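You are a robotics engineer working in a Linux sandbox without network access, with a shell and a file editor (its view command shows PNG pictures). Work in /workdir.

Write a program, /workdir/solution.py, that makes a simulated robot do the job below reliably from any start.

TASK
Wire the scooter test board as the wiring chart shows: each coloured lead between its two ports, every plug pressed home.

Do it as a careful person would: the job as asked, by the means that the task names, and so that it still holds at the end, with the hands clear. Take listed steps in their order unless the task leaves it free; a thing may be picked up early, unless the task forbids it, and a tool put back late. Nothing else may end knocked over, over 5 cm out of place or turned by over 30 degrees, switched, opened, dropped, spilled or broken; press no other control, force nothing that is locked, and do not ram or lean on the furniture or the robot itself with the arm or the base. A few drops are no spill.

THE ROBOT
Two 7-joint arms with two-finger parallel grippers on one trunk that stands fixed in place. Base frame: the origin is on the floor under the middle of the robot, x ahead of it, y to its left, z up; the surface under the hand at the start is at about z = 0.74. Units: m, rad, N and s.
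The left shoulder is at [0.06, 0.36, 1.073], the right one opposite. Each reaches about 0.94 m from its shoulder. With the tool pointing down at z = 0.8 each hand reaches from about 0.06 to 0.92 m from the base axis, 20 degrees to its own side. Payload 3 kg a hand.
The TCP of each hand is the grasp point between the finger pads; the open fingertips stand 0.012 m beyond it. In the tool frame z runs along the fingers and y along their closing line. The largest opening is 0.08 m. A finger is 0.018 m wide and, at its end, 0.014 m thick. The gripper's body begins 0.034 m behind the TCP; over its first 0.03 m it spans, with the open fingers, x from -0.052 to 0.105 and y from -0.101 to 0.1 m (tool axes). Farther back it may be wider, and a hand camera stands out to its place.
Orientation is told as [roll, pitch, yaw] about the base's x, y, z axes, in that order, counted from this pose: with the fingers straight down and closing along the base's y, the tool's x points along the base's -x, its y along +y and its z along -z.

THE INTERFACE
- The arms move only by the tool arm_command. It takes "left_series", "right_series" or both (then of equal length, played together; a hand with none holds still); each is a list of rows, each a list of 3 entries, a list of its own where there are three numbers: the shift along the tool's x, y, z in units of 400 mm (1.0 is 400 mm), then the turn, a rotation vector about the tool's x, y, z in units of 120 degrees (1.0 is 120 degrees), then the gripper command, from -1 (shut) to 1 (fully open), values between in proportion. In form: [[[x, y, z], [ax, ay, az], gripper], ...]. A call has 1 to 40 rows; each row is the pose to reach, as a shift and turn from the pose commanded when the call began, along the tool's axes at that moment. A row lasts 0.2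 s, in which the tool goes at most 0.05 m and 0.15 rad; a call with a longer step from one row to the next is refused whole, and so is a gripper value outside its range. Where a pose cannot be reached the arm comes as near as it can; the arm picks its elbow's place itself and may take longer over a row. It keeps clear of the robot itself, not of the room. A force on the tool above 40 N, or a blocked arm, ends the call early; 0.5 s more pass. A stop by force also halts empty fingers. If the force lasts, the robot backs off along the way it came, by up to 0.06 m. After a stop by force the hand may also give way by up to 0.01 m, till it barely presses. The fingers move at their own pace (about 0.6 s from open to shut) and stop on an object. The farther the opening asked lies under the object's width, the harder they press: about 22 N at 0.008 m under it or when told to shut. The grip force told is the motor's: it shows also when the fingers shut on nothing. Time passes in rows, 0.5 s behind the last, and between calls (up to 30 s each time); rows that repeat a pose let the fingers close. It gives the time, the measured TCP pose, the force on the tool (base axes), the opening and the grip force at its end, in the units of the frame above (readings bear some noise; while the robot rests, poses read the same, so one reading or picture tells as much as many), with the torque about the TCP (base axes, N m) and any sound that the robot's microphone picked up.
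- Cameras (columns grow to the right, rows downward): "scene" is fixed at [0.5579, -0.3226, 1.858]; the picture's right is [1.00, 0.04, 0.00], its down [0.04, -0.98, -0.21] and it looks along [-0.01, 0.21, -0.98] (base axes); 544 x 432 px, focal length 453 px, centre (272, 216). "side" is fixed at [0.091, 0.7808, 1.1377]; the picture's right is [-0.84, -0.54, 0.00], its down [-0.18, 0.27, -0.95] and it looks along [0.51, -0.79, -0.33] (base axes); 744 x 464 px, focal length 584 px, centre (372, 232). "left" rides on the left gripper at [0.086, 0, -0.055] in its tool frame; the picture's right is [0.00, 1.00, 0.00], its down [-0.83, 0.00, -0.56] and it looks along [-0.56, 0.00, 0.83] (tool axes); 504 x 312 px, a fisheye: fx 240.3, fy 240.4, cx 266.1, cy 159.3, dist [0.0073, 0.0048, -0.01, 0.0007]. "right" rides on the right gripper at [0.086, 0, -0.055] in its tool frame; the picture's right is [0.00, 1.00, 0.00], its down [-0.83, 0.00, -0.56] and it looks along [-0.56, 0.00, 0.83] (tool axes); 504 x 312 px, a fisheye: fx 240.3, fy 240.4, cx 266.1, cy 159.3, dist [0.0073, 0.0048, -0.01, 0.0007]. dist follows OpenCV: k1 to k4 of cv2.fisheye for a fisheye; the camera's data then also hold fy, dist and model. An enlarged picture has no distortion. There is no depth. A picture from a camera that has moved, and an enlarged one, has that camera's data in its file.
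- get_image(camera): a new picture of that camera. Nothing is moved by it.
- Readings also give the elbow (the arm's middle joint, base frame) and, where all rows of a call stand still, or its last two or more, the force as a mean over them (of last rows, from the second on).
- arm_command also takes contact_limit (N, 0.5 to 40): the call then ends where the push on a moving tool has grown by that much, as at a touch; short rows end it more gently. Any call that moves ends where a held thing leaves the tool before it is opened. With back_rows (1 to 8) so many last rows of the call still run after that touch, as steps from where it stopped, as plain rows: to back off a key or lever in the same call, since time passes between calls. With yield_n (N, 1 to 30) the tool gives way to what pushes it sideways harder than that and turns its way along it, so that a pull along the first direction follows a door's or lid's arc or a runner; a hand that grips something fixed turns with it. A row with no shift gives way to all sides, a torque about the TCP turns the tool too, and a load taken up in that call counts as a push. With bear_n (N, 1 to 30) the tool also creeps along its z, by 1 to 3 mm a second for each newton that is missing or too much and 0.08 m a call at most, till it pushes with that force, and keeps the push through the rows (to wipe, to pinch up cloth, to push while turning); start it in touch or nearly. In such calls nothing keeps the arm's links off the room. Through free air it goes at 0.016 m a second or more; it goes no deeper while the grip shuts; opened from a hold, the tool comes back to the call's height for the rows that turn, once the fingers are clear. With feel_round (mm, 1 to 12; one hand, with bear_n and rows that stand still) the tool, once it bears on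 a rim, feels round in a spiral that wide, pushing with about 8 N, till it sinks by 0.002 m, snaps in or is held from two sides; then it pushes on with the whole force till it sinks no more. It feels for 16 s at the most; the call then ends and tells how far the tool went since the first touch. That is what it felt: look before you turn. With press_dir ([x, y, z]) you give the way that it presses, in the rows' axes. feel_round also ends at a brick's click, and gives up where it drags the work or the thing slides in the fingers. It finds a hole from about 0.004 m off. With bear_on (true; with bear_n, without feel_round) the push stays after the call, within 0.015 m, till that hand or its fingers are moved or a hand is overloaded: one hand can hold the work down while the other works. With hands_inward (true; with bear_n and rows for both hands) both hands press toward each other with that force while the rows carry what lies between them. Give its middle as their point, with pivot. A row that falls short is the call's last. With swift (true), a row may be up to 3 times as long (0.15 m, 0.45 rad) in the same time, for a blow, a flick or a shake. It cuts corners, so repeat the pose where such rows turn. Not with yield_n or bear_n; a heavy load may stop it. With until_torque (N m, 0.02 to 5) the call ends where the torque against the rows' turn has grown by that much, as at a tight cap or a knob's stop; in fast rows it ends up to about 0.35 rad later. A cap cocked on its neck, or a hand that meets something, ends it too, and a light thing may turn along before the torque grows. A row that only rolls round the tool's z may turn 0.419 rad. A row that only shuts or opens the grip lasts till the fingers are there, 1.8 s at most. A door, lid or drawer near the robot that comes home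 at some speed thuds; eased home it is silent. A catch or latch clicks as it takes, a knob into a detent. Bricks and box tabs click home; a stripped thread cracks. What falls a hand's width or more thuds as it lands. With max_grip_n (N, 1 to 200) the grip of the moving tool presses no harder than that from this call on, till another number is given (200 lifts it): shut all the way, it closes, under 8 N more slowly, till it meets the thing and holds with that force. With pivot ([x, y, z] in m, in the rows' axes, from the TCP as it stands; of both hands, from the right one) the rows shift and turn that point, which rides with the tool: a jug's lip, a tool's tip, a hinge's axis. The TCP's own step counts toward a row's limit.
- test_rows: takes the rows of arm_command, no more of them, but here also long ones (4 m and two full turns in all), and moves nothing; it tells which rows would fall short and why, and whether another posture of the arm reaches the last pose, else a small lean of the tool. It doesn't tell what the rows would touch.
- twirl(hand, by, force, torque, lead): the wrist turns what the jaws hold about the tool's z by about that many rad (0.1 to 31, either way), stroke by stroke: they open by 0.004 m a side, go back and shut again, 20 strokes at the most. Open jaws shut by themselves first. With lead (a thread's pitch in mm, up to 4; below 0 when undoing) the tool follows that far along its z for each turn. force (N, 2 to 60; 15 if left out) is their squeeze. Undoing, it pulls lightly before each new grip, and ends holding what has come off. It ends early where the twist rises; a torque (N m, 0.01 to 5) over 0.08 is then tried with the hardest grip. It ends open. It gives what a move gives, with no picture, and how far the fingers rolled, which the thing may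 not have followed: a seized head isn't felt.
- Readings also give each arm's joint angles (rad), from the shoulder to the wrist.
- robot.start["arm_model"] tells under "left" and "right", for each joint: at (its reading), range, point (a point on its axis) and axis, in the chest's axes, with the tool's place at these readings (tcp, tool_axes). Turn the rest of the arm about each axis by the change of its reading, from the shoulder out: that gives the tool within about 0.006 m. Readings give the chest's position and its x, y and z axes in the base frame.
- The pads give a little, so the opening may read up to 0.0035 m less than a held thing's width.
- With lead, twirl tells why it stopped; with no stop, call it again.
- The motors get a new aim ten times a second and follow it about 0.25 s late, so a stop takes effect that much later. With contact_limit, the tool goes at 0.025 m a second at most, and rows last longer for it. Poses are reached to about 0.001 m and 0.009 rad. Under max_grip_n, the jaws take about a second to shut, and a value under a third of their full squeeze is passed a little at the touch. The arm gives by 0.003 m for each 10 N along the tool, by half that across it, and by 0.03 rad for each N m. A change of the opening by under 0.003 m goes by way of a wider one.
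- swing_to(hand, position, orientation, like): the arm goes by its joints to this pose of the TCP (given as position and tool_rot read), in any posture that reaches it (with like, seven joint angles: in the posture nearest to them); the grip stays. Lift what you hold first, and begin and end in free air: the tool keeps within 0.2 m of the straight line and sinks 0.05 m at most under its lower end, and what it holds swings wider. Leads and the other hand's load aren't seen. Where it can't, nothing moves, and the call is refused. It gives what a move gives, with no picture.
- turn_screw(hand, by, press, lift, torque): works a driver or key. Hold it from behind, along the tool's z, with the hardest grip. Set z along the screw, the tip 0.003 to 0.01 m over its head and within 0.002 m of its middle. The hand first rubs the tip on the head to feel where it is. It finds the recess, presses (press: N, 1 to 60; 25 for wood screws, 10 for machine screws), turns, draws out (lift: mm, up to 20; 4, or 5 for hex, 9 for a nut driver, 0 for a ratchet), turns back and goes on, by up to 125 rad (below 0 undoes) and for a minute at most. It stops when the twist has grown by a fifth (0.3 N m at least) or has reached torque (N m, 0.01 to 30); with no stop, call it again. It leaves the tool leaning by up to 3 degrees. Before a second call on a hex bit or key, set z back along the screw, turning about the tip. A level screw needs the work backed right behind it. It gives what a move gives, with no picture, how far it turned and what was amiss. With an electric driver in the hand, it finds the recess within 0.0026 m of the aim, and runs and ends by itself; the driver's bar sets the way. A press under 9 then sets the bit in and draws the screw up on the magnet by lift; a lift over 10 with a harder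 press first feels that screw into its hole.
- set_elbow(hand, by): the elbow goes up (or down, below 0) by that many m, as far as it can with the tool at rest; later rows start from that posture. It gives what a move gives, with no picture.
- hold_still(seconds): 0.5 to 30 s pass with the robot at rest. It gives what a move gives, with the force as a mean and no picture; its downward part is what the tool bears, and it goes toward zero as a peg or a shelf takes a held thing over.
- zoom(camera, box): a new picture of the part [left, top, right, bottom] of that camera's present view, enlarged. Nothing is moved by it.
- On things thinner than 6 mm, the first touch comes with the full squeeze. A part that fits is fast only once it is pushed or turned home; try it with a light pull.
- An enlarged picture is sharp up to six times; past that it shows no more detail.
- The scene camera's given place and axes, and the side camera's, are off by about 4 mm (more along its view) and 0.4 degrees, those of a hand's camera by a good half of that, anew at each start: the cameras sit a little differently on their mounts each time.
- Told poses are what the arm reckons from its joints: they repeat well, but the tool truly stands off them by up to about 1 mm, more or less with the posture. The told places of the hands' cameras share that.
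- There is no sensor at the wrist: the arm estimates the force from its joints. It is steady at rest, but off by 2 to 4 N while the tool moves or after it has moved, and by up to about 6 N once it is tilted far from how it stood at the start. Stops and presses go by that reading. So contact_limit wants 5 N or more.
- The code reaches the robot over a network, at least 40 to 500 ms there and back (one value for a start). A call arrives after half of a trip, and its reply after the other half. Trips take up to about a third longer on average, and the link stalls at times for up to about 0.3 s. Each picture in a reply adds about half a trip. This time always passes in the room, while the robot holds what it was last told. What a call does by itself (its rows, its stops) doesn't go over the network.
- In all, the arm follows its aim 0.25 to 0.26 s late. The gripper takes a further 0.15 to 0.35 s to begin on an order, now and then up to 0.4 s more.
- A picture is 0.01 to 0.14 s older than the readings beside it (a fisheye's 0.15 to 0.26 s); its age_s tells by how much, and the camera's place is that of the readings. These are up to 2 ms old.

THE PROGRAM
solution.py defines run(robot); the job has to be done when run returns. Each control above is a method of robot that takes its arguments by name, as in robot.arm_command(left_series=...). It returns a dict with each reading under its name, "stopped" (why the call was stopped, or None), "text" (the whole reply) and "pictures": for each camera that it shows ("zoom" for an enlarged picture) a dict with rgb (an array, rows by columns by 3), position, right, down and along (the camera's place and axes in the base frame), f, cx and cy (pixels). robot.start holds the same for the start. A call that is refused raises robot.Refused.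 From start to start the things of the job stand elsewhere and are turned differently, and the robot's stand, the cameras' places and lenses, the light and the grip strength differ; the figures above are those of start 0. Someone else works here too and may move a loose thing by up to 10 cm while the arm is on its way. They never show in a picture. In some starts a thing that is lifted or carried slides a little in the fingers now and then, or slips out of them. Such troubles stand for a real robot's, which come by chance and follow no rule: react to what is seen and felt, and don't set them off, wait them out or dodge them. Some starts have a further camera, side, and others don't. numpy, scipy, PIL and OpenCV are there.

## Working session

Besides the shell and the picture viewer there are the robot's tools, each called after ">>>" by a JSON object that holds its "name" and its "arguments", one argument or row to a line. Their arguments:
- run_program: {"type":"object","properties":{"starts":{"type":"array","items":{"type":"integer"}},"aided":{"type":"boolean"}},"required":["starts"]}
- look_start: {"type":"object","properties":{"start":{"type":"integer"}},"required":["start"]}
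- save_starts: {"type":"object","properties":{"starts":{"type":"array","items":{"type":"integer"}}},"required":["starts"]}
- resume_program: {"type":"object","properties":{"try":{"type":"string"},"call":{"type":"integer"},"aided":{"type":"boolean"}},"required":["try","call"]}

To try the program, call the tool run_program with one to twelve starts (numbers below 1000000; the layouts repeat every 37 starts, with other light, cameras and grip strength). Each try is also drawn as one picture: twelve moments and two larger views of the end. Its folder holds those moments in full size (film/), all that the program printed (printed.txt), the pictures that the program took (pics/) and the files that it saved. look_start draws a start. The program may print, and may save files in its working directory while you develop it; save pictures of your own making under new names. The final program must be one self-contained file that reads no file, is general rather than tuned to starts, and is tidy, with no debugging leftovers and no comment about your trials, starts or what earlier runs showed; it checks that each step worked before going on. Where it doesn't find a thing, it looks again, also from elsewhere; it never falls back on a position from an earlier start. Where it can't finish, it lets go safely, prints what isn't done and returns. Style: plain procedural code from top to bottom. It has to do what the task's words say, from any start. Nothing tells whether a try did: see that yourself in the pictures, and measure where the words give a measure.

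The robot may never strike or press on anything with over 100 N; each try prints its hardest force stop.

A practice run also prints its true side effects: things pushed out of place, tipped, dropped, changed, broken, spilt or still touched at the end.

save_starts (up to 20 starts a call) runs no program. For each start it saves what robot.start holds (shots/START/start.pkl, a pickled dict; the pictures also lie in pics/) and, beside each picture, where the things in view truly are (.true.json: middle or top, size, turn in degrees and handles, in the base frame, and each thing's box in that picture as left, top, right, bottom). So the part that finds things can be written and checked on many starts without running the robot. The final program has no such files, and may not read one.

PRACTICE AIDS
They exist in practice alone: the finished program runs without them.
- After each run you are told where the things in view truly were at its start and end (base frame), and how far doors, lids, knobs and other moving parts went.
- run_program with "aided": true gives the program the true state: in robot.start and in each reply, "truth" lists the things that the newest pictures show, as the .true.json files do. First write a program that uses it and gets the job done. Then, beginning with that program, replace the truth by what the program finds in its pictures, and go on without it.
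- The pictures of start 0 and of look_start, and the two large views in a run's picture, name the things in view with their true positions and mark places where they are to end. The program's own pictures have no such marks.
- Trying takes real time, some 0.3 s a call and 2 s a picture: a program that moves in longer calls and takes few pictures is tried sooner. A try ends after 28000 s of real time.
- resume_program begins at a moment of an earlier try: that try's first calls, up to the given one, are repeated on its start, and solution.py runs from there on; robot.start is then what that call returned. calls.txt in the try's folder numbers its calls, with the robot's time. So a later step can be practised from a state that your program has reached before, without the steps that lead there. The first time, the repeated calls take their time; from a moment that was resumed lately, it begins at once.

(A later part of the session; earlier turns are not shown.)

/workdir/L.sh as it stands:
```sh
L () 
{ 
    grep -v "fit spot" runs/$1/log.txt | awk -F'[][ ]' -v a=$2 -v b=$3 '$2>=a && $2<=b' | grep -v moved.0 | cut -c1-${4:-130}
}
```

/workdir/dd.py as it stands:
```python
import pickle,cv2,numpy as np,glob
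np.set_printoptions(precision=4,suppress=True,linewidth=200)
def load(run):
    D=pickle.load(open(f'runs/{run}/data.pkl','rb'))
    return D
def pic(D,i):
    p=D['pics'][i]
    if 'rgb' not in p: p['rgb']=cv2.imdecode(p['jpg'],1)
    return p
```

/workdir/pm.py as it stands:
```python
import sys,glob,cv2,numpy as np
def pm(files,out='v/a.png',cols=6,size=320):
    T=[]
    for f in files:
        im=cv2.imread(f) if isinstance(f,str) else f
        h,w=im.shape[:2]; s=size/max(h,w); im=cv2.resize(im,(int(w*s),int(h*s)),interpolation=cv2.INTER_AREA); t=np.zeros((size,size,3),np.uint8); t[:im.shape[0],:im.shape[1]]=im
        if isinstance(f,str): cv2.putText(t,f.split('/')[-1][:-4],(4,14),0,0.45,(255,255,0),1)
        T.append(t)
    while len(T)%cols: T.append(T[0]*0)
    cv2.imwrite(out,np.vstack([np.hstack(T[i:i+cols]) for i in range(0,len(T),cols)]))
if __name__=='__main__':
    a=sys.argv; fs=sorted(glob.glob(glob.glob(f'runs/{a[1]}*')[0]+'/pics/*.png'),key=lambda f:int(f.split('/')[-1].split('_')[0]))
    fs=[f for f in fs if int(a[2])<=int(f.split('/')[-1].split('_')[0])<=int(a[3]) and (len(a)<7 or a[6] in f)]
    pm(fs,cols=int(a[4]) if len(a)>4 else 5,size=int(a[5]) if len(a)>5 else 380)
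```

```bash
cd /workdir; . L.sh; grep -n "MISHAP" runs/023_start123/log.txt | head -12 | cut -c1-150; grep -n "step blue" runs/023_start123/log.txt | head -3; grep -c . runs/023_start123/log.txt; grep -H "MISHAP\|leant\|heard" runs/023_start11*/log.txt runs/023_start12[04]/log.txt | cut -c1-260
```

```text
364:[551 869s 1583r] MISHAP blue the left hand does not reach its aim
394:[601 950s 1765r] MISHAP blue the plug came out again
424:[655 1044s 1952r] MISHAP blue the plug came out again
457:[713 1149s 2147r] MISHAP blue the plug came out again
479:[753 1229s 2284r] MISHAP blue the left hand closed to 0.0000 m, which is not a cross hold
508:[790 1294s 2384r] MISHAP blue a move was stopped: stopped in row 16 (left hand): the arm was blocked (hand on something outside); the commanded po
511:[793 1297s 2390r] MISHAP blue a move was stopped: stopped in row 3 (left hand): the arm was blocked (hand on something outside); the commanded pos
528:[803 1309s 2426r] MISHAP blue the plug does not hang so that it can be taken
581:[844 1372s 2567r] MISHAP blue the plug does not hang so that it can be taken
606:[862 1406s 2633r] MISHAP blue the left hand closed to 0.0000 m, which is not a cross hold
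631:[880 1437s 2694r] MISHAP blue the left hand closed to 0.0000 m, which is not a cross hold
918:[1092 1782s 3256r] MISHAP blue no plug is seen hanging
107:[176 282s 512r] step blue {'left': None, 'right': None} [3, 5]
156:[248 396s 719r] step blue {'left': None, 'right': None} [3, 5]
207:[326 518s 932r] step blue {'left': None, 'right': None} [3, 5]
1524
runs/023_start111/log.txt:[484 845s 1527r]     None ['heard: thud'] ('right', [0.5449, -0.1951, 1.1847], [-1.6, -3.0, 0.9], 0.0504, [-0.026, -0.206, 0.049, 2.173, 1.005, 1.335, 1.253])
runs/023_start112/log.txt:[365 593s 1060r] MISHAP white the right hand has lost its hold
runs/023_start112/log.txt:[368 600s 1075r]     None ['heard: thud'] ('right', [0.5445, -0.1398, 1.1841], [0.2, -1.4, -0.7], 0.0503, [0.354, -0.206, -0.152, 2.157, 0.888, 1.159, -1.731])
runs/023_start113/log.txt:[474 885s 1537r]     None ['heard: thud'] ('right', [0.5107, -0.1701, 1.1843], [1.1, -1.1, 1.3], 0.05, [-0.063, -0.311, 0.138, 2.279, 1.054, 1.307, 1.264])
runs/023_start114/log.txt:[471 872s 1462r]     None ['heard: thud'] ('right', [0.5946, -0.2209, 1.185], [-2.0, -0.1, 0.0], 0.0495, [0.04, -0.061, -0.066, 2.011, 0.977, 1.368, 1.244])
runs/023_start115/log.txt:[77 143s 249r]     None ['heard: thud'] ('left', [0.6006, 0.1511, 1.1847], [-1.5, -0.8, 0.2], 0.0504, [0.103, -0.033, 0.012, 1.993, 1.021, 1.26, 1.311])
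runs/023_start115/log.txt:[176 322s 523r]     None ['heard: thud'] ('left', [0.5992, 0.1502, 1.1842], [-0.7, -0.1, -0.5], 0.0496, [0.276, -0.04, -0.155, 2.002, 1.025, 1.25, 1.306])
runs/023_start115/log.txt:[480 880s 1451r]     None ['heard: thud'] ('right', [0.5993, -0.1699, 1.1841], [-1.0, 1.5, 2.3], 0.0504, [-0.113, -0.042, 0.185, 1.998, 1.021, 1.297, 1.283])
runs/023_start116/log.txt:[275 450s 772r]     None ['heard: thud'] ('left', [0.5963, 0.149, 1.1843], [-0.2, 1.5, 2.6], 0.05, [0.374, -0.047, -0.248, 2.009, 1.014, 1.246, 1.312])
runs/023_start116/log.txt:[484 794s 1410r]     None ['heard: thud'] ('right', [0.595, -0.1703, 1.1845], [0.2, -1.1, -0.2], 0.0498, [0.239, -0.058, -0.157, 2.019, 1.007, 1.278, 1.288])
runs/023_start117/log.txt:[471 838s 1417r]     None ['heard: thud'] ('right', [0.5454, -0.2197, 1.1844], [1.3, 0.7, -3.4], 0.0496, [0.009, -0.206, -0.035, 2.173, 0.981, 1.363, 1.236])
runs/023_start118/log.txt:[625 1154s 2012r]     None ['heard: thud'] ('right', [0.5087, -0.1698, 1.1841], [-0.7, -1.3, 2.5], 0.0498, [0.072, -0.312, 0.021, 2.286, 1.025, 1.278, 1.283])
runs/023_start119/log.txt:[417 693s 1190r]     None ['heard: thud'] ('right', [0.594, -0.2211, 1.1848], [-1.7, -0.5, 3.5], 0.0498, [0.0, -0.058, -0.03, 2.011, 0.984, 1.379, 1.239])
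runs/023_start120/log.txt:[209 371s 619r]     None ['heard: thud'] ('right', [0.5989, -0.2209, 1.1839], [-0.1, -1.3, 0.0], 0.0496, [0.054, -0.04, -0.082, 1.99, 0.979, 1.382, 1.237])
runs/023_start120/log.txt:[291 512s 876r]     None ['heard: thud'] ('left', [0.6, 0.0996, 1.1848], [-1.4, -0.9, 0.6], 0.0496, [0.068, -0.012, 0.152, 1.976, 1.049, 1.176, 1.351])
runs/023_start120/log.txt:[451 791s 1350r]     None ['heard: thud'] ('right', [0.5991, -0.2211, 1.1848], [-0.1, -2.2, -0.7], 0.0495, [0.166, -0.044, -0.192, 1.991, 0.977, 1.377, 1.237])
runs/023_start124/log.txt:[284 514s 871r]     None ['heard: thud'] ('right', [0.5934, -0.2201, 1.184], [-0.9, -1.0, 1.0], 0.0497, [0.056, -0.059, -0.084, 2.014, 0.988, 1.377, 1.23])
runs/023_start124/log.txt:[497 911s 1575r]     None ['heard: thud'] ('right', [0.5938, -0.2191, 1.1829], [-0.6, -0.5, 0.4], 0.0497, [0.031, -0.059, -0.056, 2.014, 0.984, 1.37, 1.234])
```

```bash
cd /workdir; . L.sh; L 023_start123 500 860 250
```

```text
[501 795s 1446r] step blue {'left': None, 'right': None} [3, 5]
[504 798s 1453r] spot blue 2.17 1.34 27.8 43 [-0.1143 -0.4623 -0.0163]
[505 798s 1455r] spot blue 1.86 1.14 26.9 43 [ 0.1971 -0.3884 -0.017 ]
[505 798s 1456r] plug cost inf
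[505 798s 1456r] pinch cost 2.69
[505 798s 1456r] grasp blue right 2.69 [ 0.1223 -0.4037 -0.0115] None (0.252, np.float64(-90.0)) 0.013
[507 802s 1460r] cable blue 0.90 [ 0.     0.001 -0.   ]
[510 808s 1464r] down -0.0001 [1.6, 1.7, 0.6]
[512 812s 1471r] step blue {'left': None, 'right': 'cable'} [3, 5]
[522 826s 1498r] fit hang blue 1.27 [1.23 1.34] moved [0.4 0.6 0.7] 2 deg 
[523 826s 1502r] fit hang2 blue 1.35 [1.3 1.4] moved [ 0.3 -0.   0.1] 1 deg 
[523 826s 1502r] hanging [0.0099 0.0005 0.0024] [ 0.0365  0.0301 -0.9989]
[526 834s 1511r] in hand left [-0.2233  3.8034] 103.9 deg 0.012
[526 834s 1511r] step blue {'left': 'cross', 'right': 'cable'} [3, 5]
[529 839s 1521r] step blue {'left': 'cross', 'right': None} [3, 5]
[534 846s 1539r] fit cross blue 0.68 [0.86 1.11 0.2 ] moved [-0.4 -0.7 -1.3] 0 deg 
[534 846s 1539r] in hand left [0.2492 5.1644] 103.7 deg 0.012
[536 850s 1547r] in hand right [-0.2822 25.2565] 0.0 deg 0.012
[538 853s 1551r] step blue {'left': None, 'right': 'along'} [3, 5]
[546 861s 1570r] fit hang blue 0.48 [0.73 0.44] moved [ 1.1  0.5 -5.6] 11 deg 
[546 861s 1571r] fit hang blue 1.05 [1.16 1.12] moved [ 12.  -17.2   1.9] 29 deg 
[547 861s 1573r] fit hang2 blue 1.20 [1.15 1.26] moved [-0.1  0.2  0. ] 0 deg 
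[547 861s 1573r] hanging [ 0.0151 -0.0147  0.015 ] [ 0.0746 -0.5272 -0.8465]
[548 866s 1579r]     None ['left hand out of reach, approached as far as the arm can: row 9 (row 9: joint 5 at its end (1 is at the shoulder); short by 0.007 m and 0.07 rad)'] ('left', [0.5239, -0.0216, 1.0721], [-0.9, 0.2, -0.8], 0.0499, [1.6, -0.03
[549 867s 1580r]     None ['left hand out of reach, approached as far as the arm can: row 2 (row 2: joint 5 at its end (1 is at the shoulder); short by 0.01 m and 0.07 rad)'] ('left', [0.5274, -0.0246, 1.0725], [-0.6, -0.6, -1.2], 0.0499, [1.599, -0.
[550 868s 1582r]     None ['left hand out of reach, approached as far as the arm can: row 2 (row 2: joint 5 at its end (1 is at the shoulder); short by 0.011 m and 0.07 rad)'] ('left', [0.5299, -0.0269, 1.0728], [-1.5, -1.9, -1.2], 0.0499, [1.597, 0.
[551 869s 1583r]     None ['left hand out of reach, approached as far as the arm can: row 1 (row 1: joint 5 at its end (1 is at the shoulder); short by 0.004 m and 0.017 rad)'] ('left', [0.5309, -0.0284, 1.0731], [-0.7, -0.4, -2.4], 0.0499, [1.597, 0
[551 869s 1583r] MISHAP blue the left hand does not reach its aim
[556 878s 1598r] swing [0.105, -0.511, 0.141, 2.539, 0.08, 1.108, 0.192]
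[556 878s 1598r] step blue {'left': None, 'right': 'along'} [3, 5]
[564 888s 1618r] fit hang blue 0.51 [0.75 0.46] moved [ 1.6  0.7 -4.5] 12 deg 
[564 888s 1618r] fit hang blue 1.15 [1.19 1.19] moved [ 10.4 -16.4   0.4] 10 deg 
[565 888s 1622r] fit hang2 blue 1.23 [1.19 1.28] moved [-0.2  0.2  0.2] 1 deg 
[565 888s 1622r] hanging [ 0.0032 -0.0211  0.0149] [-0.3147 -0.4383 -0.842 ]
[570 898s 1634r] in hand left [0.6987 4.1082] 99.2 deg 0.0115
[570 898s 1634r] step blue {'left': 'cross', 'right': 'along'} [3, 5]
[573 904s 1651r] fit along blue 0.69 [0.82 0.7 ] moved [1.5 1.  0.3] 0 deg 
[573 904s 1651r] in hand right [-1.7686 24.9803] -0.2 deg 0.012
[574 904s 1654r] socket 5 [0.2423 0.1262]
[577 910s 1670r]     stopped in row 8 (right hand): it sank and bears again, or is held from two sides; the commanded pose is now t ['the right tool went since the first touch: [0.0014, 0.0, -0.0087]'] ('right', [0.6022, -0.0883, 0.7907], [-1.2, 1.8,
[578 912s 1677r] insert 5 [2.101  0.1331 1.1023] [-8.7, -4.3, 26.8] snap [True, False]
[580 916s 1688r] step blue {'left': 'cross', 'right': None} [3]
[582 921s 1693r]     None ['right hand out of reach, approached as far as the arm can: row 1'] ('right', [0.5648, -0.0431, 0.9876], [-1.1, -2.9, -0.2], 0.0398, [-0.445, 0.29, 0.881, 2.199, 1.168, 0.719, -0.538])
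[582 921s 1693r] elbow right [0.214, -0.363, 1.3608]
[586 925s 1703r] fit cross blue 0.65 [0.76 1.17 0.18] moved [-0.6  0.9  0.4] 1 deg 
[586 925s 1703r] in hand left [0.9978 3.1628] 98.0 deg 0.0115
[588 929s 1710r] in hand right [-0.0978 26.5286] -0.2 deg 0.0115
[590 932s 1715r] step blue {'left': None, 'right': 'along'} [3]
[593 936s 1728r] fit along blue 0.78 [0.93 0.69] moved [ 0.4  0.3 -0.8] 0 deg 
[593 936s 1728r] in hand right [-0.4768 27.3756] -0.1 deg 0.0115
[594 936s 1731r] socket 3 [-0.1126  0.2889]
[597 943s 1748r]     stopped in row 8 (right hand): it sank and bears again, or is held from two sides; the commanded pose is now t ['the right tool went since the first touch: [0.0007, 0.0002, -0.0056]'] ('right', [0.6028, 0.0, 0.7904], [-0.9, -0.1,
[598 946s 1753r] insert 3 [ 1.8568  0.3517 -1.5931] [-8.9, -6.9, 24.5] snap [True, False]
[600 950s 1764r]     None ['heard: pop'] ('right', [0.5919, -0.0503, 0.93], [-0.3, 0.1, -0.4], 0.0223, [0.304, 0.377, 0.237, 1.951, -0.112, 0.827, 0.606])
[601 950s 1765r] fit seated blue 0.19 [0.32] moved [-1.4  0.9 -2.7] 4 deg 
[601 950s 1765r] MISHAP blue the plug came out again
[609 962s 1776r] step blue {'left': None, 'right': None} [3]
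[609 962s 1776r] unplug 5
[613 973s 1793r] in hand right [ 0.4521 25.3836] -0.2 deg 0.012
[614 975s 1798r]     None ['heard: pop'] ('right', [0.6016, -0.0875, 0.8131], [1.0, 1.7, -0.5], 0.012, [0.302, 0.571, 0.162, 2.0, -0.162, 0.578, 0.576])
[615 978s 1805r] step blue {'left': None, 'right': 'along'} [3, 5]
[623 989s 1826r] fit hang blue 1.00 [1.13 1.01] moved [-0.8 15.6 -0.4] 18 deg 
[624 989s 1829r] fit hang2 blue 1.13 [0.99 1.29] moved [ 0.3  0.1 -0.1] 1 deg 
[624 989s 1829r] hanging [0.0233 0.0157 0.0354] [-0.5627 -0.2996 -0.7704]
[627 997s 1840r] in hand left [0.0835 3.8818] 104.2 deg 0.0117
[627 997s 1840r] step blue {'left': 'cross', 'right': 'along'} [3, 5]
[630 1002s 1855r] fit along blue 0.70 [0.83 0.7 ] moved [2.5 0.7 0.3] 3 deg 
[630 1002s 1855r] in hand right [-2.0821 25.1204] -3.5 deg 0.012
[631 1002s 1858r] socket 5 [-0.1285  0.2307]
[633 1008s 1873r]     stopped in row 8 (right hand): it sank and bears again, or is held from two sides; the commanded pose is now t ['the right tool went since the first touch: [0.0011, -0.0002, -0.0067]'] ('right', [0.6017, -0.0883, 0.7901], [-1.1,
[634 1010s 1879r] insert 5 [ 2.4775 -0.0192  0.3447] [-7.3, -3.5, 24.0] snap [True, False]
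[636 1014s 1889r] step blue {'left': 'cross', 'right': None} [3]
[641 1020s 1901r] fit cross blue 0.62 [0.89 1.06 0.13] moved [-0.7 -1.1 -2. ] 5 deg 
[641 1020s 1901r] in hand left [0.7828 6.0321] 99.5 deg 0.0117
[643 1025s 1905r] in hand right [ 0.5998 26.2582] 0.1 deg 0.0115
[645 1027s 1908r] step blue {'left': None, 'right': 'along'} [3]
[648 1032s 1920r] fit along blue 0.73 [0.81 0.73] moved [ 1.1  0.5 -0.8] 1 deg 
[648 1032s 1920r] in hand right [-0.514  27.0873] -0.8 deg 0.0115
[649 1032s 1922r] socket 3 [-0.2679  0.3197]
[651 1038s 1936r]     stopped in row 8 (right hand): it sank and bears again, or is held from two sides; the commanded pose is now t ['the right tool went since the first touch: [0.0014, -0.0001, -0.006]'] ('right', [0.6032, -0.0001, 0.7915], [-0.9, 
[652 1041s 1941r] insert 3 [ 3.0716  0.2363 -0.1047] [-6.3, -4.4, 23.1] snap [True, False]
[654 1044s 1950r]     None ['heard: pop'] ('right', [0.5916, -0.0499, 0.9296], [-0.3, 1.0, -0.9], 0.0216, [0.492, 0.37, 0.038, 1.95, -0.019, 0.829, 0.541])
[655 1044s 1952r] fit seated blue 0.18 [0.34] moved [-1.4 -0.9 -1.9] 6 deg 
[655 1044s 1952r] MISHAP blue the plug came out again
[661 1057s 1972r] swing [0.103, -0.508, 0.143, 2.534, 0.077, 1.115, 0.195]
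[664 1062s 1979r]     None ['heard: thud'] ('right', [0.4352, -0.4, 1.0839], [-0.6, 1.4, -0.2], 0.0216, [0.188, -0.56, -0.269, 2.566, -0.157, 1.124, 0.024])
[665 1064s 1980r] swing [-0.086, -0.543, -0.017, 2.571, -0.012, 1.114, -0.098]
[665 1064s 1980r] step blue {'left': None, 'right': None} [3]
[665 1064s 1980r] unplug 5
[670 1074s 1995r] in hand right [ 0.9023 25.2852] -0.1 deg 0.012
[671 1076s 2000r]     None ['heard: pop'] ('right', [0.6013, -0.087, 0.8131], [0.7, 0.7, -0.4], 0.012, [0.215, 0.583, 0.251, 1.99, -0.243, 0.599, 0.625])
[672 1080s 2006r] step blue {'left': None, 'right': 'along'} [3, 5]
[680 1090s 2029r] fit hang blue 1.02 [1.09 1.14] moved [ 0.2 15.2  1.4] 32 deg 
[681 1090s 2031r] fit hang2 blue 1.18 [1.14 1.22] moved [-0.   0.1 -0.2] 1 deg 
[681 1090s 2031r] hanging [0.0281 0.0152 0.0337] [-0.529  -0.5236 -0.6679]
[684 1099s 2043r] in hand left [-0.4411  3.6658] 99.0 deg 0.0117
[684 1099s 2043r] step blue {'left': 'cross', 'right': 'along'} [3, 5]
[687 1105s 2058r] fit along blue 0.64 [1.   0.43] moved [ 2.   0.8 -0.6] 1 deg 
[687 1105s 2058r] in hand right [-1.0714 25.8222] -0.4 deg 0.012
[688 1105s 2061r] socket 5 [0.1711 0.1821]
[690 1112s 2075r]     stopped in row 8 (right hand): it sank and bears again, or is held from two sides; the commanded pose is now t ['the right tool went since the first touch: [0.0009, -0.0001, -0.0067]'] ('right', [0.6027, -0.0885, 0.7897], [0.1, 
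[691 1114s 2080r] insert 5 [ 2.0395 -0.1949 -0.7397] [-9.2, -3.1, 24.7] snap [True, False]
[693 1118s 2087r] step blue {'left': 'cross', 'right': None} [3]
[698 1124s 2099r] fit cross blue 0.63 [0.75 1.17 0.16] moved [-1.2  0.9 -0.5] 3 deg 
[698 1124s 2099r] in hand left [0.4841 3.3416] 96.5 deg 0.0117
[701 1129s 2103r] in hand right [-0.1221 25.1837] 0.3 deg 0.0122
[703 1131s 2106r] step blue {'left': None, 'right': 'along'} [3]
[706 1136s 2118r] fit along blue 0.67 [0.86 0.57] moved [ 0.4  0.6 -0.2] 0 deg 
[706 1136s 2118r] in hand right [-0.5564 25.3362] 0.7 deg 0.0122
[707 1136s 2120r] socket 3 [-0.0732  0.1886]
[709 1142s 2132r]     stopped in row 8 (right hand): it sank and bears again, or is held from two sides; the commanded pose is now t ['the right tool went since the first touch: [0.0004, 0.0, -0.0063]'] ('right', [0.6024, -0.0003, 0.7891], [0.8, 0.5,
[710 1144s 2137r] insert 3 [ 1.8167  0.1019 -0.8537] [-10.4, -7.0, 26.0] snap [True, False]
[712 1149s 2145r]     None ['heard: pop'] ('right', [0.5919, -0.0507, 0.9273], [-2.0, 1.2, -0.3], 0.0221, [0.415, 0.375, 0.117, 1.951, -0.051, 0.822, 0.559])
[713 1149s 2147r] fit seated blue 0.15 [0.31] moved [-1.4  0.8 -2.7] 6 deg 
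[713 1149s 2147r] MISHAP blue the plug came out again
[719 1165s 2171r] swing [0.117, -0.511, 0.131, 2.539, 0.07, 1.107, 0.202]
[722 1170s 2178r] step blue {'left': None, 'right': None} [3]
[722 1170s 2178r] unplug 5
[727 1181s 2193r] in hand right [ 0.4564 25.6793] 0.2 deg 0.0122
[728 1183s 2198r]     None ['heard: pop'] ('right', [0.6016, -0.0878, 0.8138], [1.5, 0.9, -1.3], 0.0122, [0.375, 0.565, 0.091, 1.995, -0.094, 0.586, 0.529])
[729 1186s 2204r] step blue {'left': None, 'right': 'along'} [3, 5]
[747 1217s 2261r] fit hang blue 0.70 [0.85 0.63] moved [-0.5 -0.   2.1] 4 deg 
[747 1217s 2261r] fit hang blue 0.35 [0.67 0.17] moved [ 15.  -12.8   2.8] 16 deg 
[747 1217s 2262r] fit hang blue 0.68 [0.79 0.61] moved [ 0.1 -2.4  0.7] 6 deg 
[747 1217s 2263r] fit hang blue 0.63 [0.67 0.6 ] moved [ 0.1 -0.1  0.4] 2 deg 
[747 1217s 2264r] fit hang blue 0.64 [0.81 0.57] moved [ 0.4  0.7 -2.6] 2 deg 
[747 1217s 2264r] fit hang blue 0.50 [0.71 0.45] moved [-3.5 15.5 -2.3] 18 deg 
[748 1217s 2272r] fit hang2 blue 0.65 [0.62 0.71] moved [-0.1  0.9 -0.1] 1 deg 
[748 1217s 2272r] hanging [-0.0174  0.0009 -0.0126] [-0.0078  0.0608 -0.9981]
[753 1229s 2284r] MISHAP blue the left hand closed to 0.0000 m, which is not a cross hold
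[764 1253s 2320r] step blue {'left': None, 'right': None} [3, 5]
[767 1256s 2326r] spot blue 2.14 1.21 1.3 5 [-0.1089 -0.2958 -0.0206]
[768 1256s 2328r] spot blue 1.89 1.34 24.6 40 [ 0.0531 -0.2584 -0.0178]
[769 1256s 2331r] spot blue 1.20 0.46 0.0 1 [-0.1455 -0.2545 -0.0188]
[770 1256s 2333r] spot blue 0.89 0.32 17.0 28 [ 0.0084 -0.2201 -0.0198]
[770 1256s 2333r] plug cost inf
[770 1256s 2333r] pinch cost 3.92
[770 1256s 2333r] grasp blue right 3.92 [-0.0717 -0.2807 -0.0115] None (0.186, np.float64(90.0)) 0.013
[772 1263s 2337r] cable blue 0.92 [-0.0007 -0.0013  0.    ]
[775 1269s 2341r] down -0.0001 [-0.8, 1.5, 0.6]
[777 1274s 2347r] step blue {'left': None, 'right': 'cable'} [3, 5]
[787 1288s 2371r]     None ['left hand out of reach, approached as far as the arm can: row 1'] ('left', [0.5444, 0.0548, 1.1208], [-1.1, -0.9, -1.0], 0.0499, [1.435, -0.159, -1.007, 2.201, 0.918, 0.86, -1.737])
[787 1288s 2371r] elbow left [0.1282, 0.376, 1.3918]
[788 1288s 2373r] fit hang blue 1.02 [1.07 1.19] moved [-4.5  1.1  6.1] 34 deg 
[789 1288s 2376r] fit hang2 blue 1.15 [1.17 1.17] moved [ 0.6 -0.9  0.6] 0 deg 
[789 1288s 2376r] hanging [0.034  0.0002 0.0349] [ 0.6163 -0.5536 -0.5601]
[790 1294s 2384r]     stopped in row 16 (left hand): the arm was blocked (hand on something outside); the commanded pose is now the  ['the left wrist leant on something, up to 37 N', 'hardest press of base, trunk or arm so far: 37 N'] ('left', [0.601
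[790 1294s 2384r] MISHAP blue a move was stopped: stopped in row 16 (left hand): the arm was blocked (hand on something outside); the commanded pose is now the measured one
[792 1295s 2387r]     None ['hardest press of base, trunk or arm so far: 37 N'] ('left', [0.6014, -0.0338, 1.0734], [-2.2, -1.0, -1.2], 0.0499, [0.649, 0.909, -0.517, 1.44, 2.018, 2.323, -3.004])
[793 1297s 2390r]     stopped in row 3 (left hand): the arm was blocked (hand on something outside); the commanded pose is now the m ['the left wrist leant on something, up to 34 N', 'hardest press of base, trunk or arm so far: 37 N'] ('left', [0.601
[793 1297s 2390r] MISHAP blue a move was stopped: stopped in row 3 (left hand): the arm was blocked (hand on something outside); the commanded pose is now the measured one
[794 1297s 2391r] step blue {'left': None, 'right': 'cable'} [3, 5]
[795 1303s 2399r]     None ['hardest press of base, trunk or arm so far: 37 N'] ('left', [0.4526, 0.0371, 1.1212], [-0.6, -3.1, -2.5], 0.0499, [1.073, -0.401, -0.278, 2.634, 0.878, 0.051, -1.049]) ('right', [0.545, -0.0947, 1.2506], [0.3, -2.6, -0.4]
[797 1303s 2402r]     None ['hardest press of base, trunk or arm so far: 37 N']
[799 1303s 2407r]     None ['hardest press of base, trunk or arm so far: 37 N']
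[801 1309s 2412r]     None ['hardest press of base, trunk or arm so far: 37 N'] ('left', [0.5452, 0.0568, 1.12], [-1.3, -0.7, -1.1], 0.0499, [1.21, -0.117, -0.805, 2.196, 0.972, 0.901, -1.765])
[802 1309s 2414r] fit hang blue 0.48 [0.72 0.45] moved [ 1.5  1.  -4.7] 12 deg 
[802 1309s 2415r] fit hang blue 0.49 [0.67 0.39] moved [-7.8  8.5 -3.1] 12 deg 
[802 1309s 2416r] fit hang blue 0.60 [0.74 0.5 ] moved [-0.3 -1.2  1.3] 5 deg 
[802 1309s 2417r] fit hang blue 0.84 [0.89 1.04] moved [ 24.  -25.6   1.5] 45 deg 
[802 1309s 2417r] fit hang blue 0.67 [0.83 0.6 ] moved [-0.2  0.9  2.1] 3 deg 
[802 1309s 2418r] fit hang blue 0.71 [0.86 0.62] moved [-0.8  0.   1.6] 3 deg 
[802 1309s 2419r] fit hang blue 0.63 [0.78 0.56] moved [-1.   0.2 -1.5] 4 deg 
[803 1309s 2426r] fit hang2 blue 1.11 [0.87 1.34] moved [-0.1  0.3 -0. ] 0 deg 
[803 1309s 2426r] hanging [ 0.0256 -0.0241  0.0337] [ 0.0345 -0.8251 -0.5639]
[803 1309s 2426r] MISHAP blue the plug does not hang so that it can be taken
[805 1316s 2430r]     None ['hardest press of base, trunk or arm so far: 37 N'] ('left', [0.5454, 0.057, 1.12], [-1.9, -0.9, -0.4], 0.0499, [1.21, -0.115, -0.805, 2.196, 0.972, 0.901, -1.765])
[806 1318s 2432r]     None ['hardest press of base, trunk or arm so far: 37 N'] ('left', [0.5448, 0.1177, 1.1714], [-1.8, -2.1, -0.3], 0.0499, [1.15, -0.283, -0.831, 2.19, 0.761, 0.984, -1.646])
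[807 1321s 2439r]     None ['hardest press of base, trunk or arm so far: 37 N'] ('left', [0.4354, 0.261, 1.0852], [-1.1, -2.0, 0.3], 0.0499, [0.454, -0.515, -0.178, 2.539, -0.098, 1.108, 0.339])
[807 1321s 2439r] step blue {'left': None, 'right': 'cable'} [3, 5]
[808 1325s 2445r]     None ['hardest press of base, trunk or arm so far: 37 N'] ('left', [0.4532, 0.0365, 1.1206], [-2.3, -0.6, -0.3], 0.0499, [1.26, -0.449, -0.546, 2.691, 0.279, -0.005, -0.574]) ('right', [0.5447, -0.0951, 1.2503], [-0.3, -4.2, -0.
[810 1325s 2448r]     None ['hardest press of base, trunk or arm so far: 37 N']
[812 1325s 2454r]     None ['hardest press of base, trunk or arm so far: 37 N']
[814 1331s 2459r]     None ['hardest press of base, trunk or arm so far: 37 N'] ('left', [0.5451, 0.0564, 1.1199], [-1.7, -0.6, -0.7], 0.0499, [1.915, -0.679, -1.367, 2.265, 0.195, 0.595, -1.274])
[815 1333s 2462r]     None ['left hand out of reach, approached as far as the arm can: row 1', 'hardest press of base, trunk or arm so far: 37 N'] ('left', [0.5453, 0.0567, 1.1202], [-1.2, -0.5, -0.4], 0.0499, [1.646, -0.248, -1.192, 2.213, 0.826, 0.
[815 1333s 2462r] elbow left [0.1401, 0.4021, 1.3871]
[816 1334s 2464r]     None ['left hand out of reach, approached as far as the arm can: row 1', 'hardest press of base, trunk or arm so far: 37 N'] ('left', [0.5456, 0.0572, 1.1199], [-1.8, -0.6, -0.6], 0.0499, [1.326, -0.134, -0.915, 2.199, 0.956, 0.
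[816 1334s 2464r] elbow left [0.1251, 0.369, 1.3929]
[817 1334s 2466r] fit hang blue 1.09 [1.16 1.2 ] moved [-1.5 27.  -0.5] 30 deg 
[818 1334s 2470r] fit hang2 blue 1.20 [1.11 1.31] moved [-0.3  0.4 -0.2] 0 deg 
[818 1334s 2470r] hanging [0.0266 0.0274 0.0356] [ 0.6765  0.4991 -0.5415]
[819 1338s 2475r]     None ['hardest press of base, trunk or arm so far: 37 N'] ('left', [0.5561, 0.0034, 1.1134], [-2.7, -0.3, -1.3], 0.0499, [1.398, -0.003, -0.958, 2.265, 1.885, 0.953, -3.22])
[820 1340s 2478r]     None ['hardest press of base, trunk or arm so far: 37 N'] ('left', [0.5705, -0.0639, 1.1002], [-2.3, 0.7, -0.8], 0.0499, [1.447, 0.232, -0.955, 2.126, 2.04, 1.023, -3.173])
[821 1342s 2482r]     None ['hardest press of base, trunk or arm so far: 37 N'] ('left', [0.5704, -0.0639, 1.1002], [-2.5, 0.9, -0.4], 0.0117, [1.447, 0.23, -0.955, 2.126, 2.04, 1.021, -3.173])
[821 1342s 2482r] in hand left [-0.0459  3.7399] 104.0 deg 0.0117
[821 1342s 2482r] step blue {'left': 'cross', 'right': 'cable'} [3, 5]
[822 1344s 2489r]     None ['hardest press of base, trunk or arm so far: 37 N'] ('left', [0.545, -0.0352, 1.1449], [-0.9, -1.0, -2.7], 0.0117, [1.456, 0.019, -0.944, 2.079, 1.3, 0.911, -1.854]) ('right', [0.5448, -0.1299, 1.1849], [-0.2, -1.1, 1.3], 
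[823 1346s 2492r]     None ['hardest press of base, trunk or arm so far: 37 N'] ('right', [0.5448, -0.1298, 1.1849], [-0.6, -1.3, 0.2], 0.0499, [0.166, -0.192, 0.014, 2.173, 1.051, 1.199, 0.532])
[824 1347s 2494r]     None ['hardest press of base, trunk or arm so far: 37 N'] ('right', [0.5451, -0.1793, 1.2194], [-1.6, -2.9, 0.4], 0.0499, [0.115, -0.227, -0.052, 2.124, 0.99, 1.33, 0.552])
[824 1347s 2494r] step blue {'left': 'cross', 'right': None} [3, 5]
[825 1350s 2499r]     None ['hardest press of base, trunk or arm so far: 37 N'] ('left', [0.5443, -0.0348, 1.144], [-1.8, -0.1, -0.5], 0.0117, [1.464, 0.019, -0.922, 2.035, 1.009, 0.871, -1.616]) ('right', [0.5072, -0.1519, 1.2223], [-0.1, -3.3, 0.3]
[827 1353s 2507r]     None ['hardest press of base, trunk or arm so far: 37 N'] ('right', [0.5439, -0.0952, 1.1801], [-0.4, -3.4, 0.3], 0.04, [0.155, -0.164, 0.093, 2.162, 1.096, 1.152, 1.332])
[829 1353s 2511r] fit cross blue 0.69 [0.91 1.18 0.16] moved [-1.  -1.4 -0.6] 1 deg 
[829 1353s 2511r] in hand left [-0.5185  5.179 ] 103.5 deg 0.0117
[830 1356s 2515r]     None ['hardest press of base, trunk or arm so far: 37 N'] ('right', [0.5439, -0.06, 1.1555], [-1.0, -5.1, 2.1], 0.04, [0.195, -0.119, 0.141, 2.171, 1.134, 1.051, 1.314])
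[831 1357s 2517r]     None ['hardest press of base, trunk or arm so far: 37 N'] ('right', [0.5435, -0.0594, 1.1557], [-0.5, -5.8, 1.5], 0.04, [0.195, -0.119, 0.141, 2.168, 1.129, 1.052, 1.314])
[832 1359s 2522r]     None ['hardest press of base, trunk or arm so far: 37 N'] ('right', [0.5439, -0.0597, 1.1556], [2.7, -4.3, 2.9], 0.0115, [0.195, -0.12, 0.141, 2.171, 1.133, 1.049, 1.314])
[832 1359s 2522r] in hand right [-0.0194 25.5465] 0.0 deg 0.0115
[833 1361s 2526r]     None ['hardest press of base, trunk or arm so far: 37 N'] ('left', [0.5439, -0.0347, 1.1439], [-6.6, 2.0, -2.6], 0.0292, [1.464, 0.021, -0.922, 2.033, 1.005, 0.876, -1.614])
[834 1362s 2528r]     None ['hardest press of base, trunk or arm so far: 37 N'] ('left', [0.5451, 0.0323, 1.2049], [-1.7, 0.0, -0.9], 0.0297, [1.452, -0.225, -0.953, 2.059, 0.71, 0.913, -1.454])
[834 1362s 2528r] step blue {'left': None, 'right': 'along'} [3, 5]
[835 1365s 2533r]     None ['hardest press of base, trunk or arm so far: 37 N'] ('left', [0.4524, 0.0375, 1.1204], [-1.6, -1.3, 0.2], 0.0497, [1.19, -0.429, -0.421, 2.667, 0.639, 0.014, -0.866]) ('right', [0.5448, -0.0455, 1.3153], [-0.1, -2.7, 1.0],
[837 1365s 2537r]     None ['hardest press of base, trunk or arm so far: 37 N']
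[839 1365s 2543r]     None ['hardest press of base, trunk or arm so far: 37 N']
[841 1371s 2549r]     None ['hardest press of base, trunk or arm so far: 37 N'] ('left', [0.5456, 0.0564, 1.12], [-1.9, -1.5, -1.2], 0.0497, [1.756, -0.344, -1.272, 2.225, 0.702, 0.731, -1.613])
[842 1372s 2553r]     None ['left hand out of reach, approached as far as the arm can: row 1', 'hardest press of base, trunk or arm so far: 37 N'] ('left', [0.5456, 0.0558, 1.1205], [-2.0, -1.0, -1.5], 0.0497, [1.042, -0.099, -0.642, 2.192, 0.997, 0.
[842 1372s 2553r] elbow left [0.12, 0.355, 1.3939]
[843 1372s 2555r] fit hang blue 0.68 [0.85 0.56] moved [-0.3 -2.6  1.1] 7 deg 
[843 1372s 2556r] fit hang blue 0.72 [0.82 0.64] moved [-0.3 -0.4  0.5] 4 deg 
[843 1372s 2556r] fit hang blue 0.46 [0.79 0.32] moved [ 1.9  1.  -0.4] 18 deg 
[843 1372s 2557r] fit hang blue 0.62 [0.67 0.58] moved [ 0.2 -0.4  0.1] 2 deg 
[843 1372s 2558r] fit hang blue 0.66 [0.82 0.59] moved [ 0.3  0.5 -2.6] 3 deg 
[844 1372s 2567r] fit hang2 blue 0.59 [0.62 0.58] moved [0.1 0.7 0.1] 1 deg 
[844 1372s 2567r] hanging [-0.017   0.0003 -0.013 ] [-0.0038  0.0666 -0.9978]
[844 1372s 2567r] MISHAP blue the plug does not hang so that it can be taken
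[846 1378s 2572r]     None ['hardest press of base, trunk or arm so far: 37 N'] ('left', [0.5456, 0.056, 1.1204], [-1.8, -1.7, -1.5], 0.0497, [1.042, -0.099, -0.644, 2.192, 0.997, 0.915, -1.78])
[847 1380s 2576r]     None ['hardest press of base, trunk or arm so far: 37 N'] ('left', [0.5458, 0.1174, 1.172], [-0.8, -1.4, -1.6], 0.0497, [0.843, -0.215, -0.559, 2.18, 0.86, 1.045, -1.71])
[848 1384s 2583r]     None ['hardest press of base, trunk or arm so far: 37 N'] ('left', [0.435, 0.2605, 1.0843], [-0.3, -0.6, -1.3], 0.0497, [0.333, -0.504, -0.066, 2.538, -0.038, 1.108, 0.29])
[848 1384s 2583r] step blue {'left': None, 'right': 'along'} [3, 5]
[849 1388s 2590r]     None ['hardest press of base, trunk or arm so far: 37 N'] ('left', [0.4527, 0.0379, 1.122], [-1.6, -0.9, -1.8], 0.0497, [1.206, -0.44, -0.456, 2.677, 0.51, 0.017, -0.761]) ('right', [0.5804, -0.0595, 1.3145], [-0.7, -0.9, -0.2],
[851 1388s 2593r]     None ['hardest press of base, trunk or arm so far: 37 N']
[853 1388s 2599r]     None ['hardest press of base, trunk or arm so far: 37 N']
[855 1393s 2604r]     None ['hardest press of base, trunk or arm so far: 37 N'] ('left', [0.545, 0.0559, 1.1207], [-2.3, -0.8, -1.1], 0.0497, [1.843, -0.49, -1.325, 2.246, 0.499, 0.656, -1.473])
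[856 1394s 2606r]     None ['left hand out of reach, approached as far as the arm can: row 1', 'hardest press of base, trunk or arm so far: 37 N'] ('left', [0.5449, 0.0558, 1.1204], [-0.8, -1.8, -0.7], 0.0497, [1.648, -0.251, -1.19, 2.215, 0.817, 0.7
[856 1394s 2606r] elbow left [0.14, 0.4031, 1.3868]
[857 1396s 2608r]     None ['left hand out of reach, approached as far as the arm can: row 1', 'hardest press of base, trunk or arm so far: 37 N'] ('left', [0.5448, 0.0558, 1.1203], [-1.5, -0.9, -1.1], 0.0497, [1.419, -0.155, -0.995, 2.201, 0.929, 0.
[857 1396s 2608r] elbow left [0.1281, 0.3748, 1.392]
[858 1396s 2610r] fit hang blue 0.55 [0.9  0.32] moved [ 12.9 -34.7   6.2] 5 deg 
[858 1396s 2611r] fit hang blue 0.68 [0.88 0.58] moved [ 0.1 -1.8 -3. ] 6 deg 
[858 1396s 2612r] fit hang blue 0.74 [0.89 0.63] moved [0.  0.4 1.6] 2 deg 
[858 1396s 2612r] fit hang blue 0.68 [0.86 0.59] moved [ 0.6  1.2 -2.9] 3 deg 
[858 1396s 2613r] fit hang blue 0.54 [0.81 0.36] moved [ 12.4 -33.   -2.1] 1 deg 
[859 1396s 2622r] fit hang2 blue 0.71 [0.62 0.82] moved [ 0.3  0.1 -0.4] 0 deg 
[859 1396s 2622r] hanging [-0.0176  0.0005 -0.0004] [ 0.0036  0.0326 -0.9995]
[860 1403s 2627r]     None ['hardest press of base, trunk or arm so far: 37 N'] ('left', [0.5278, -0.0223, 1.0492], [-2.4, 0.6, -0.5], 0.0497, [1.223, 0.449, -0.894, 2.283, 2.206, 1.808, -2.48])
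```

```bash
cd /workdir; . L.sh; L 023_start112 335 400 220; grep -c "heard: thud" runs/021_*/log.txt
```

```text
[336 545s 992r] fit table white 1.03 [1.49 0.64] moved [-0.4  0.7 -3.5] 0 deg 
[339 551s 995r] down -0.0001 [2.9, -2.0, -0.3]
[340 552s 997r] in hand right [ 0.5556 11.0212] 99.8 deg 0.0117
[341 556s 1002r] step white {'left': None, 'right': 'cross'} [1, 11]
[346 563s 1019r] fit cross white 0.70 [0.81 0.58 0.98] moved [-1.2  0.5  3.7] 3 deg 
[346 563s 1019r] in hand right [-2.5583  8.8903] 97.2 deg 0.0113
[348 568s 1023r] in hand left [ 0.042  23.4213] -0.1 deg 0.0117
[350 570s 1026r] step white {'left': 'along', 'right': None} [1, 11]
[358 579s 1041r] fit hang white 1.18 [1.52 0.86] moved [0.1 3.3 0.4] 1 deg 
[359 579s 1044r] fit hang2 white 1.13 [0.83 1.46] moved [-0.4 -0.3  0.3] 1 deg 
[359 579s 1044r] hanging [0.0046 0.0029 0.0002] [-0.0373 -0.0193 -0.9991]
[364 588s 1053r] in hand right [-0.8778  3.9117] 103.9 deg 0.0117
[364 588s 1053r] step white {'left': 'along', 'right': 'cross'} [1, 11]
[365 593s 1060r] MISHAP white the right hand has lost its hold
[366 593s 1062r] step white {'left': 'along', 'right': 'cable'} [1, 11]
[368 600s 1075r]     None ['heard: thud'] ('right', [0.5445, -0.1398, 1.1841], [0.2, -1.4, -0.7], 0.0503, [0.354, -0.206, -0.152, 2.157, 0.888, 1.159, -1.731])
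[369 601s 1077r] step white {'left': 'along', 'right': None} [1, 11]
[381 616s 1109r] fit hang white 0.53 [0.95 0.17] moved [-0.7 -3.6 -0.9] 11 deg 
[381 616s 1110r] fit hang white 1.28 [1.52 1.07] moved [-0.9 -1.9  0.7] 2 deg 
[382 616s 1113r] fit hang2 white 1.33 [1.1  1.58] moved [-0.  -0.2  0.6] 1 deg 
[382 616s 1113r] hanging [ 0.0029 -0.0021 -0.0035] [-0.0241 -0.0361 -0.9991]
[386 625s 1123r] in hand right [0.1133 4.4778] 104.2 deg 0.0121
[386 625s 1123r] step white {'left': 'along', 'right': 'cross'} [1, 11]
[389 630s 1137r] fit along white 0.83 [1.07 0.72] moved [-1.1  0.5 -2. ] 2 deg 
[389 630s 1137r] in hand left [ 1.1786 25.4435] 1.5 deg 0.0117
[390 630s 1140r] socket 1 [0.6444 0.161 ]
[392 637s 1162r]     stopped in row 8 (left hand): it sank and bears again, or is held from two sides; the commanded pose is now th ['the left tool went since the first touch: [-0.0002, 0.0001, -0.0066]'] ('left', [0.602
[393 639s 1171r] insert 1 [ 1.4589 -0.4187 -1.8177] [-6.8, 4.1, 23.2] snap [True, False]
[395 643s 1182r] step white {'left': None, 'right': 'cross'} [11]
[400 649s 1195r] fit cross white 0.79 [0.84 1.13 0.51] moved [-0.6  0.4  0.3] 1 deg 
[400 649s 1195r] in hand right [-0.331   4.5563] 103.5 deg 0.0121
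runs/021_start41/log.txt:3
runs/021_start43/log.txt:1
runs/021_start45/log.txt:1
runs/021_start47/log.txt:1
runs/021_start48/log.txt:0
runs/021_start55/log.txt:2
runs/021_start58/log.txt:1
runs/021_start59/log.txt:1
runs/021_start69/log.txt:2
runs/021_start70/log.txt:1
runs/021_start72/log.txt:2
runs/021_start94/log.txt:1
```

```bash
cd /workdir; cat sp.py; ls runs/023_start123/ runs/023_start123/film | head -40; ls runs/023_start123/pics | wc -l; ls runs/023_start123/pics | grep -v json | grep -v zoom | head -40
```

```text
# sp.py cols size run:tag:t0:t1 ...   pictures by tag/time
from dd import *
from pm import pm
import sys
ims=[]
for spec in sys.argv[3:]:
    run,tag,a,b=spec.split(':'); D=load(run); last=None
    for p in D['pics']:
        if float(a)<=p['time']<=float(b) and (not tag or p['tag'] in tag.split(',')):
            im=pic(D,p['index'])['rgb'][...,::-1].copy(); cv2.putText(im,f'{run[9:]} {p["hand"][0]} {p["tag"] or ""} {p["time"]:.0f}s #{p["index"]}',(4,24),0,.8,(255,255,0),2); ims.append(im)
pm(ims[:36],cols=int(sys.argv[1]),size=int(sys.argv[2]))
runs/023_start123/:
calls.txt
data.pkl
film
film.png
log.txt
pics
printed.txt
solution.py

runs/023_start123/film:
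00_0s.png
01_52s.png
02_137s.png
03_219s.png
04_346s.png
05_660s.png
06_819s.png
07_1124s.png
08_1384s.png
09_1702s.png
10_2322s.png
11_2540s.png
1090
000_left.png
000_right.png
000_scene.png
000_side.png
1053_side.png
1119_side.png
1159_side.png
1173_side.png
1186_side.png
1199_side.png
1216_side.png
1228_side.png
125_side.png
1267_side.png
1287_side.png
1305_side.png
1323_side.png
1342_side.png
1353_side.png
1375_side.png
1418_side.png
1437_side.png
1450_side.png
1463_side.png
1486_side.png
1499_side.png
1538_side.png
1552_side.png
1570_side.png
1590_side.png
1607_side.png
1618_side.png
1630_side.png
208_side.png
215_side.png
286_side.png
293_side.png
369_side.png
376_side.png
448_side.png
```

```bash
cd /workdir; python3 sp.py 5 360 023_start123::900:1050; ls runs/023_start123/pics | grep side.png | sort -n | tr '\n' ' '
```

```text
000_side.png 125_side.png 208_side.png 215_side.png 286_side.png 293_side.png 369_side.png 376_side.png 448_side.png 455_side.png 545_side.png 552_side.png 605_side.png 656_side.png 712_side.png 772_side.png 813_side.png 824_side.png 851_side.png 854_side.png 865_side.png 906_side.png 925_side.png 943_side.png 955_side.png 1053_side.png 1119_side.png 1159_side.png 1173_side.png 1186_side.png 1199_side.png 1216_side.png 1228_side.png 1267_side.png 1287_side.png 1305_side.png 1323_side.png 1342_side.png 1353_side.png 1375_side.png 1418_side.png 1437_side.png 1450_side.png 1463_side.png 1486_side.png 1499_side.png 1538_side.png 1552_side.png 1570_side.png 1590_side.png 1607_side.png 1618_side.png 1630_side.png 
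```

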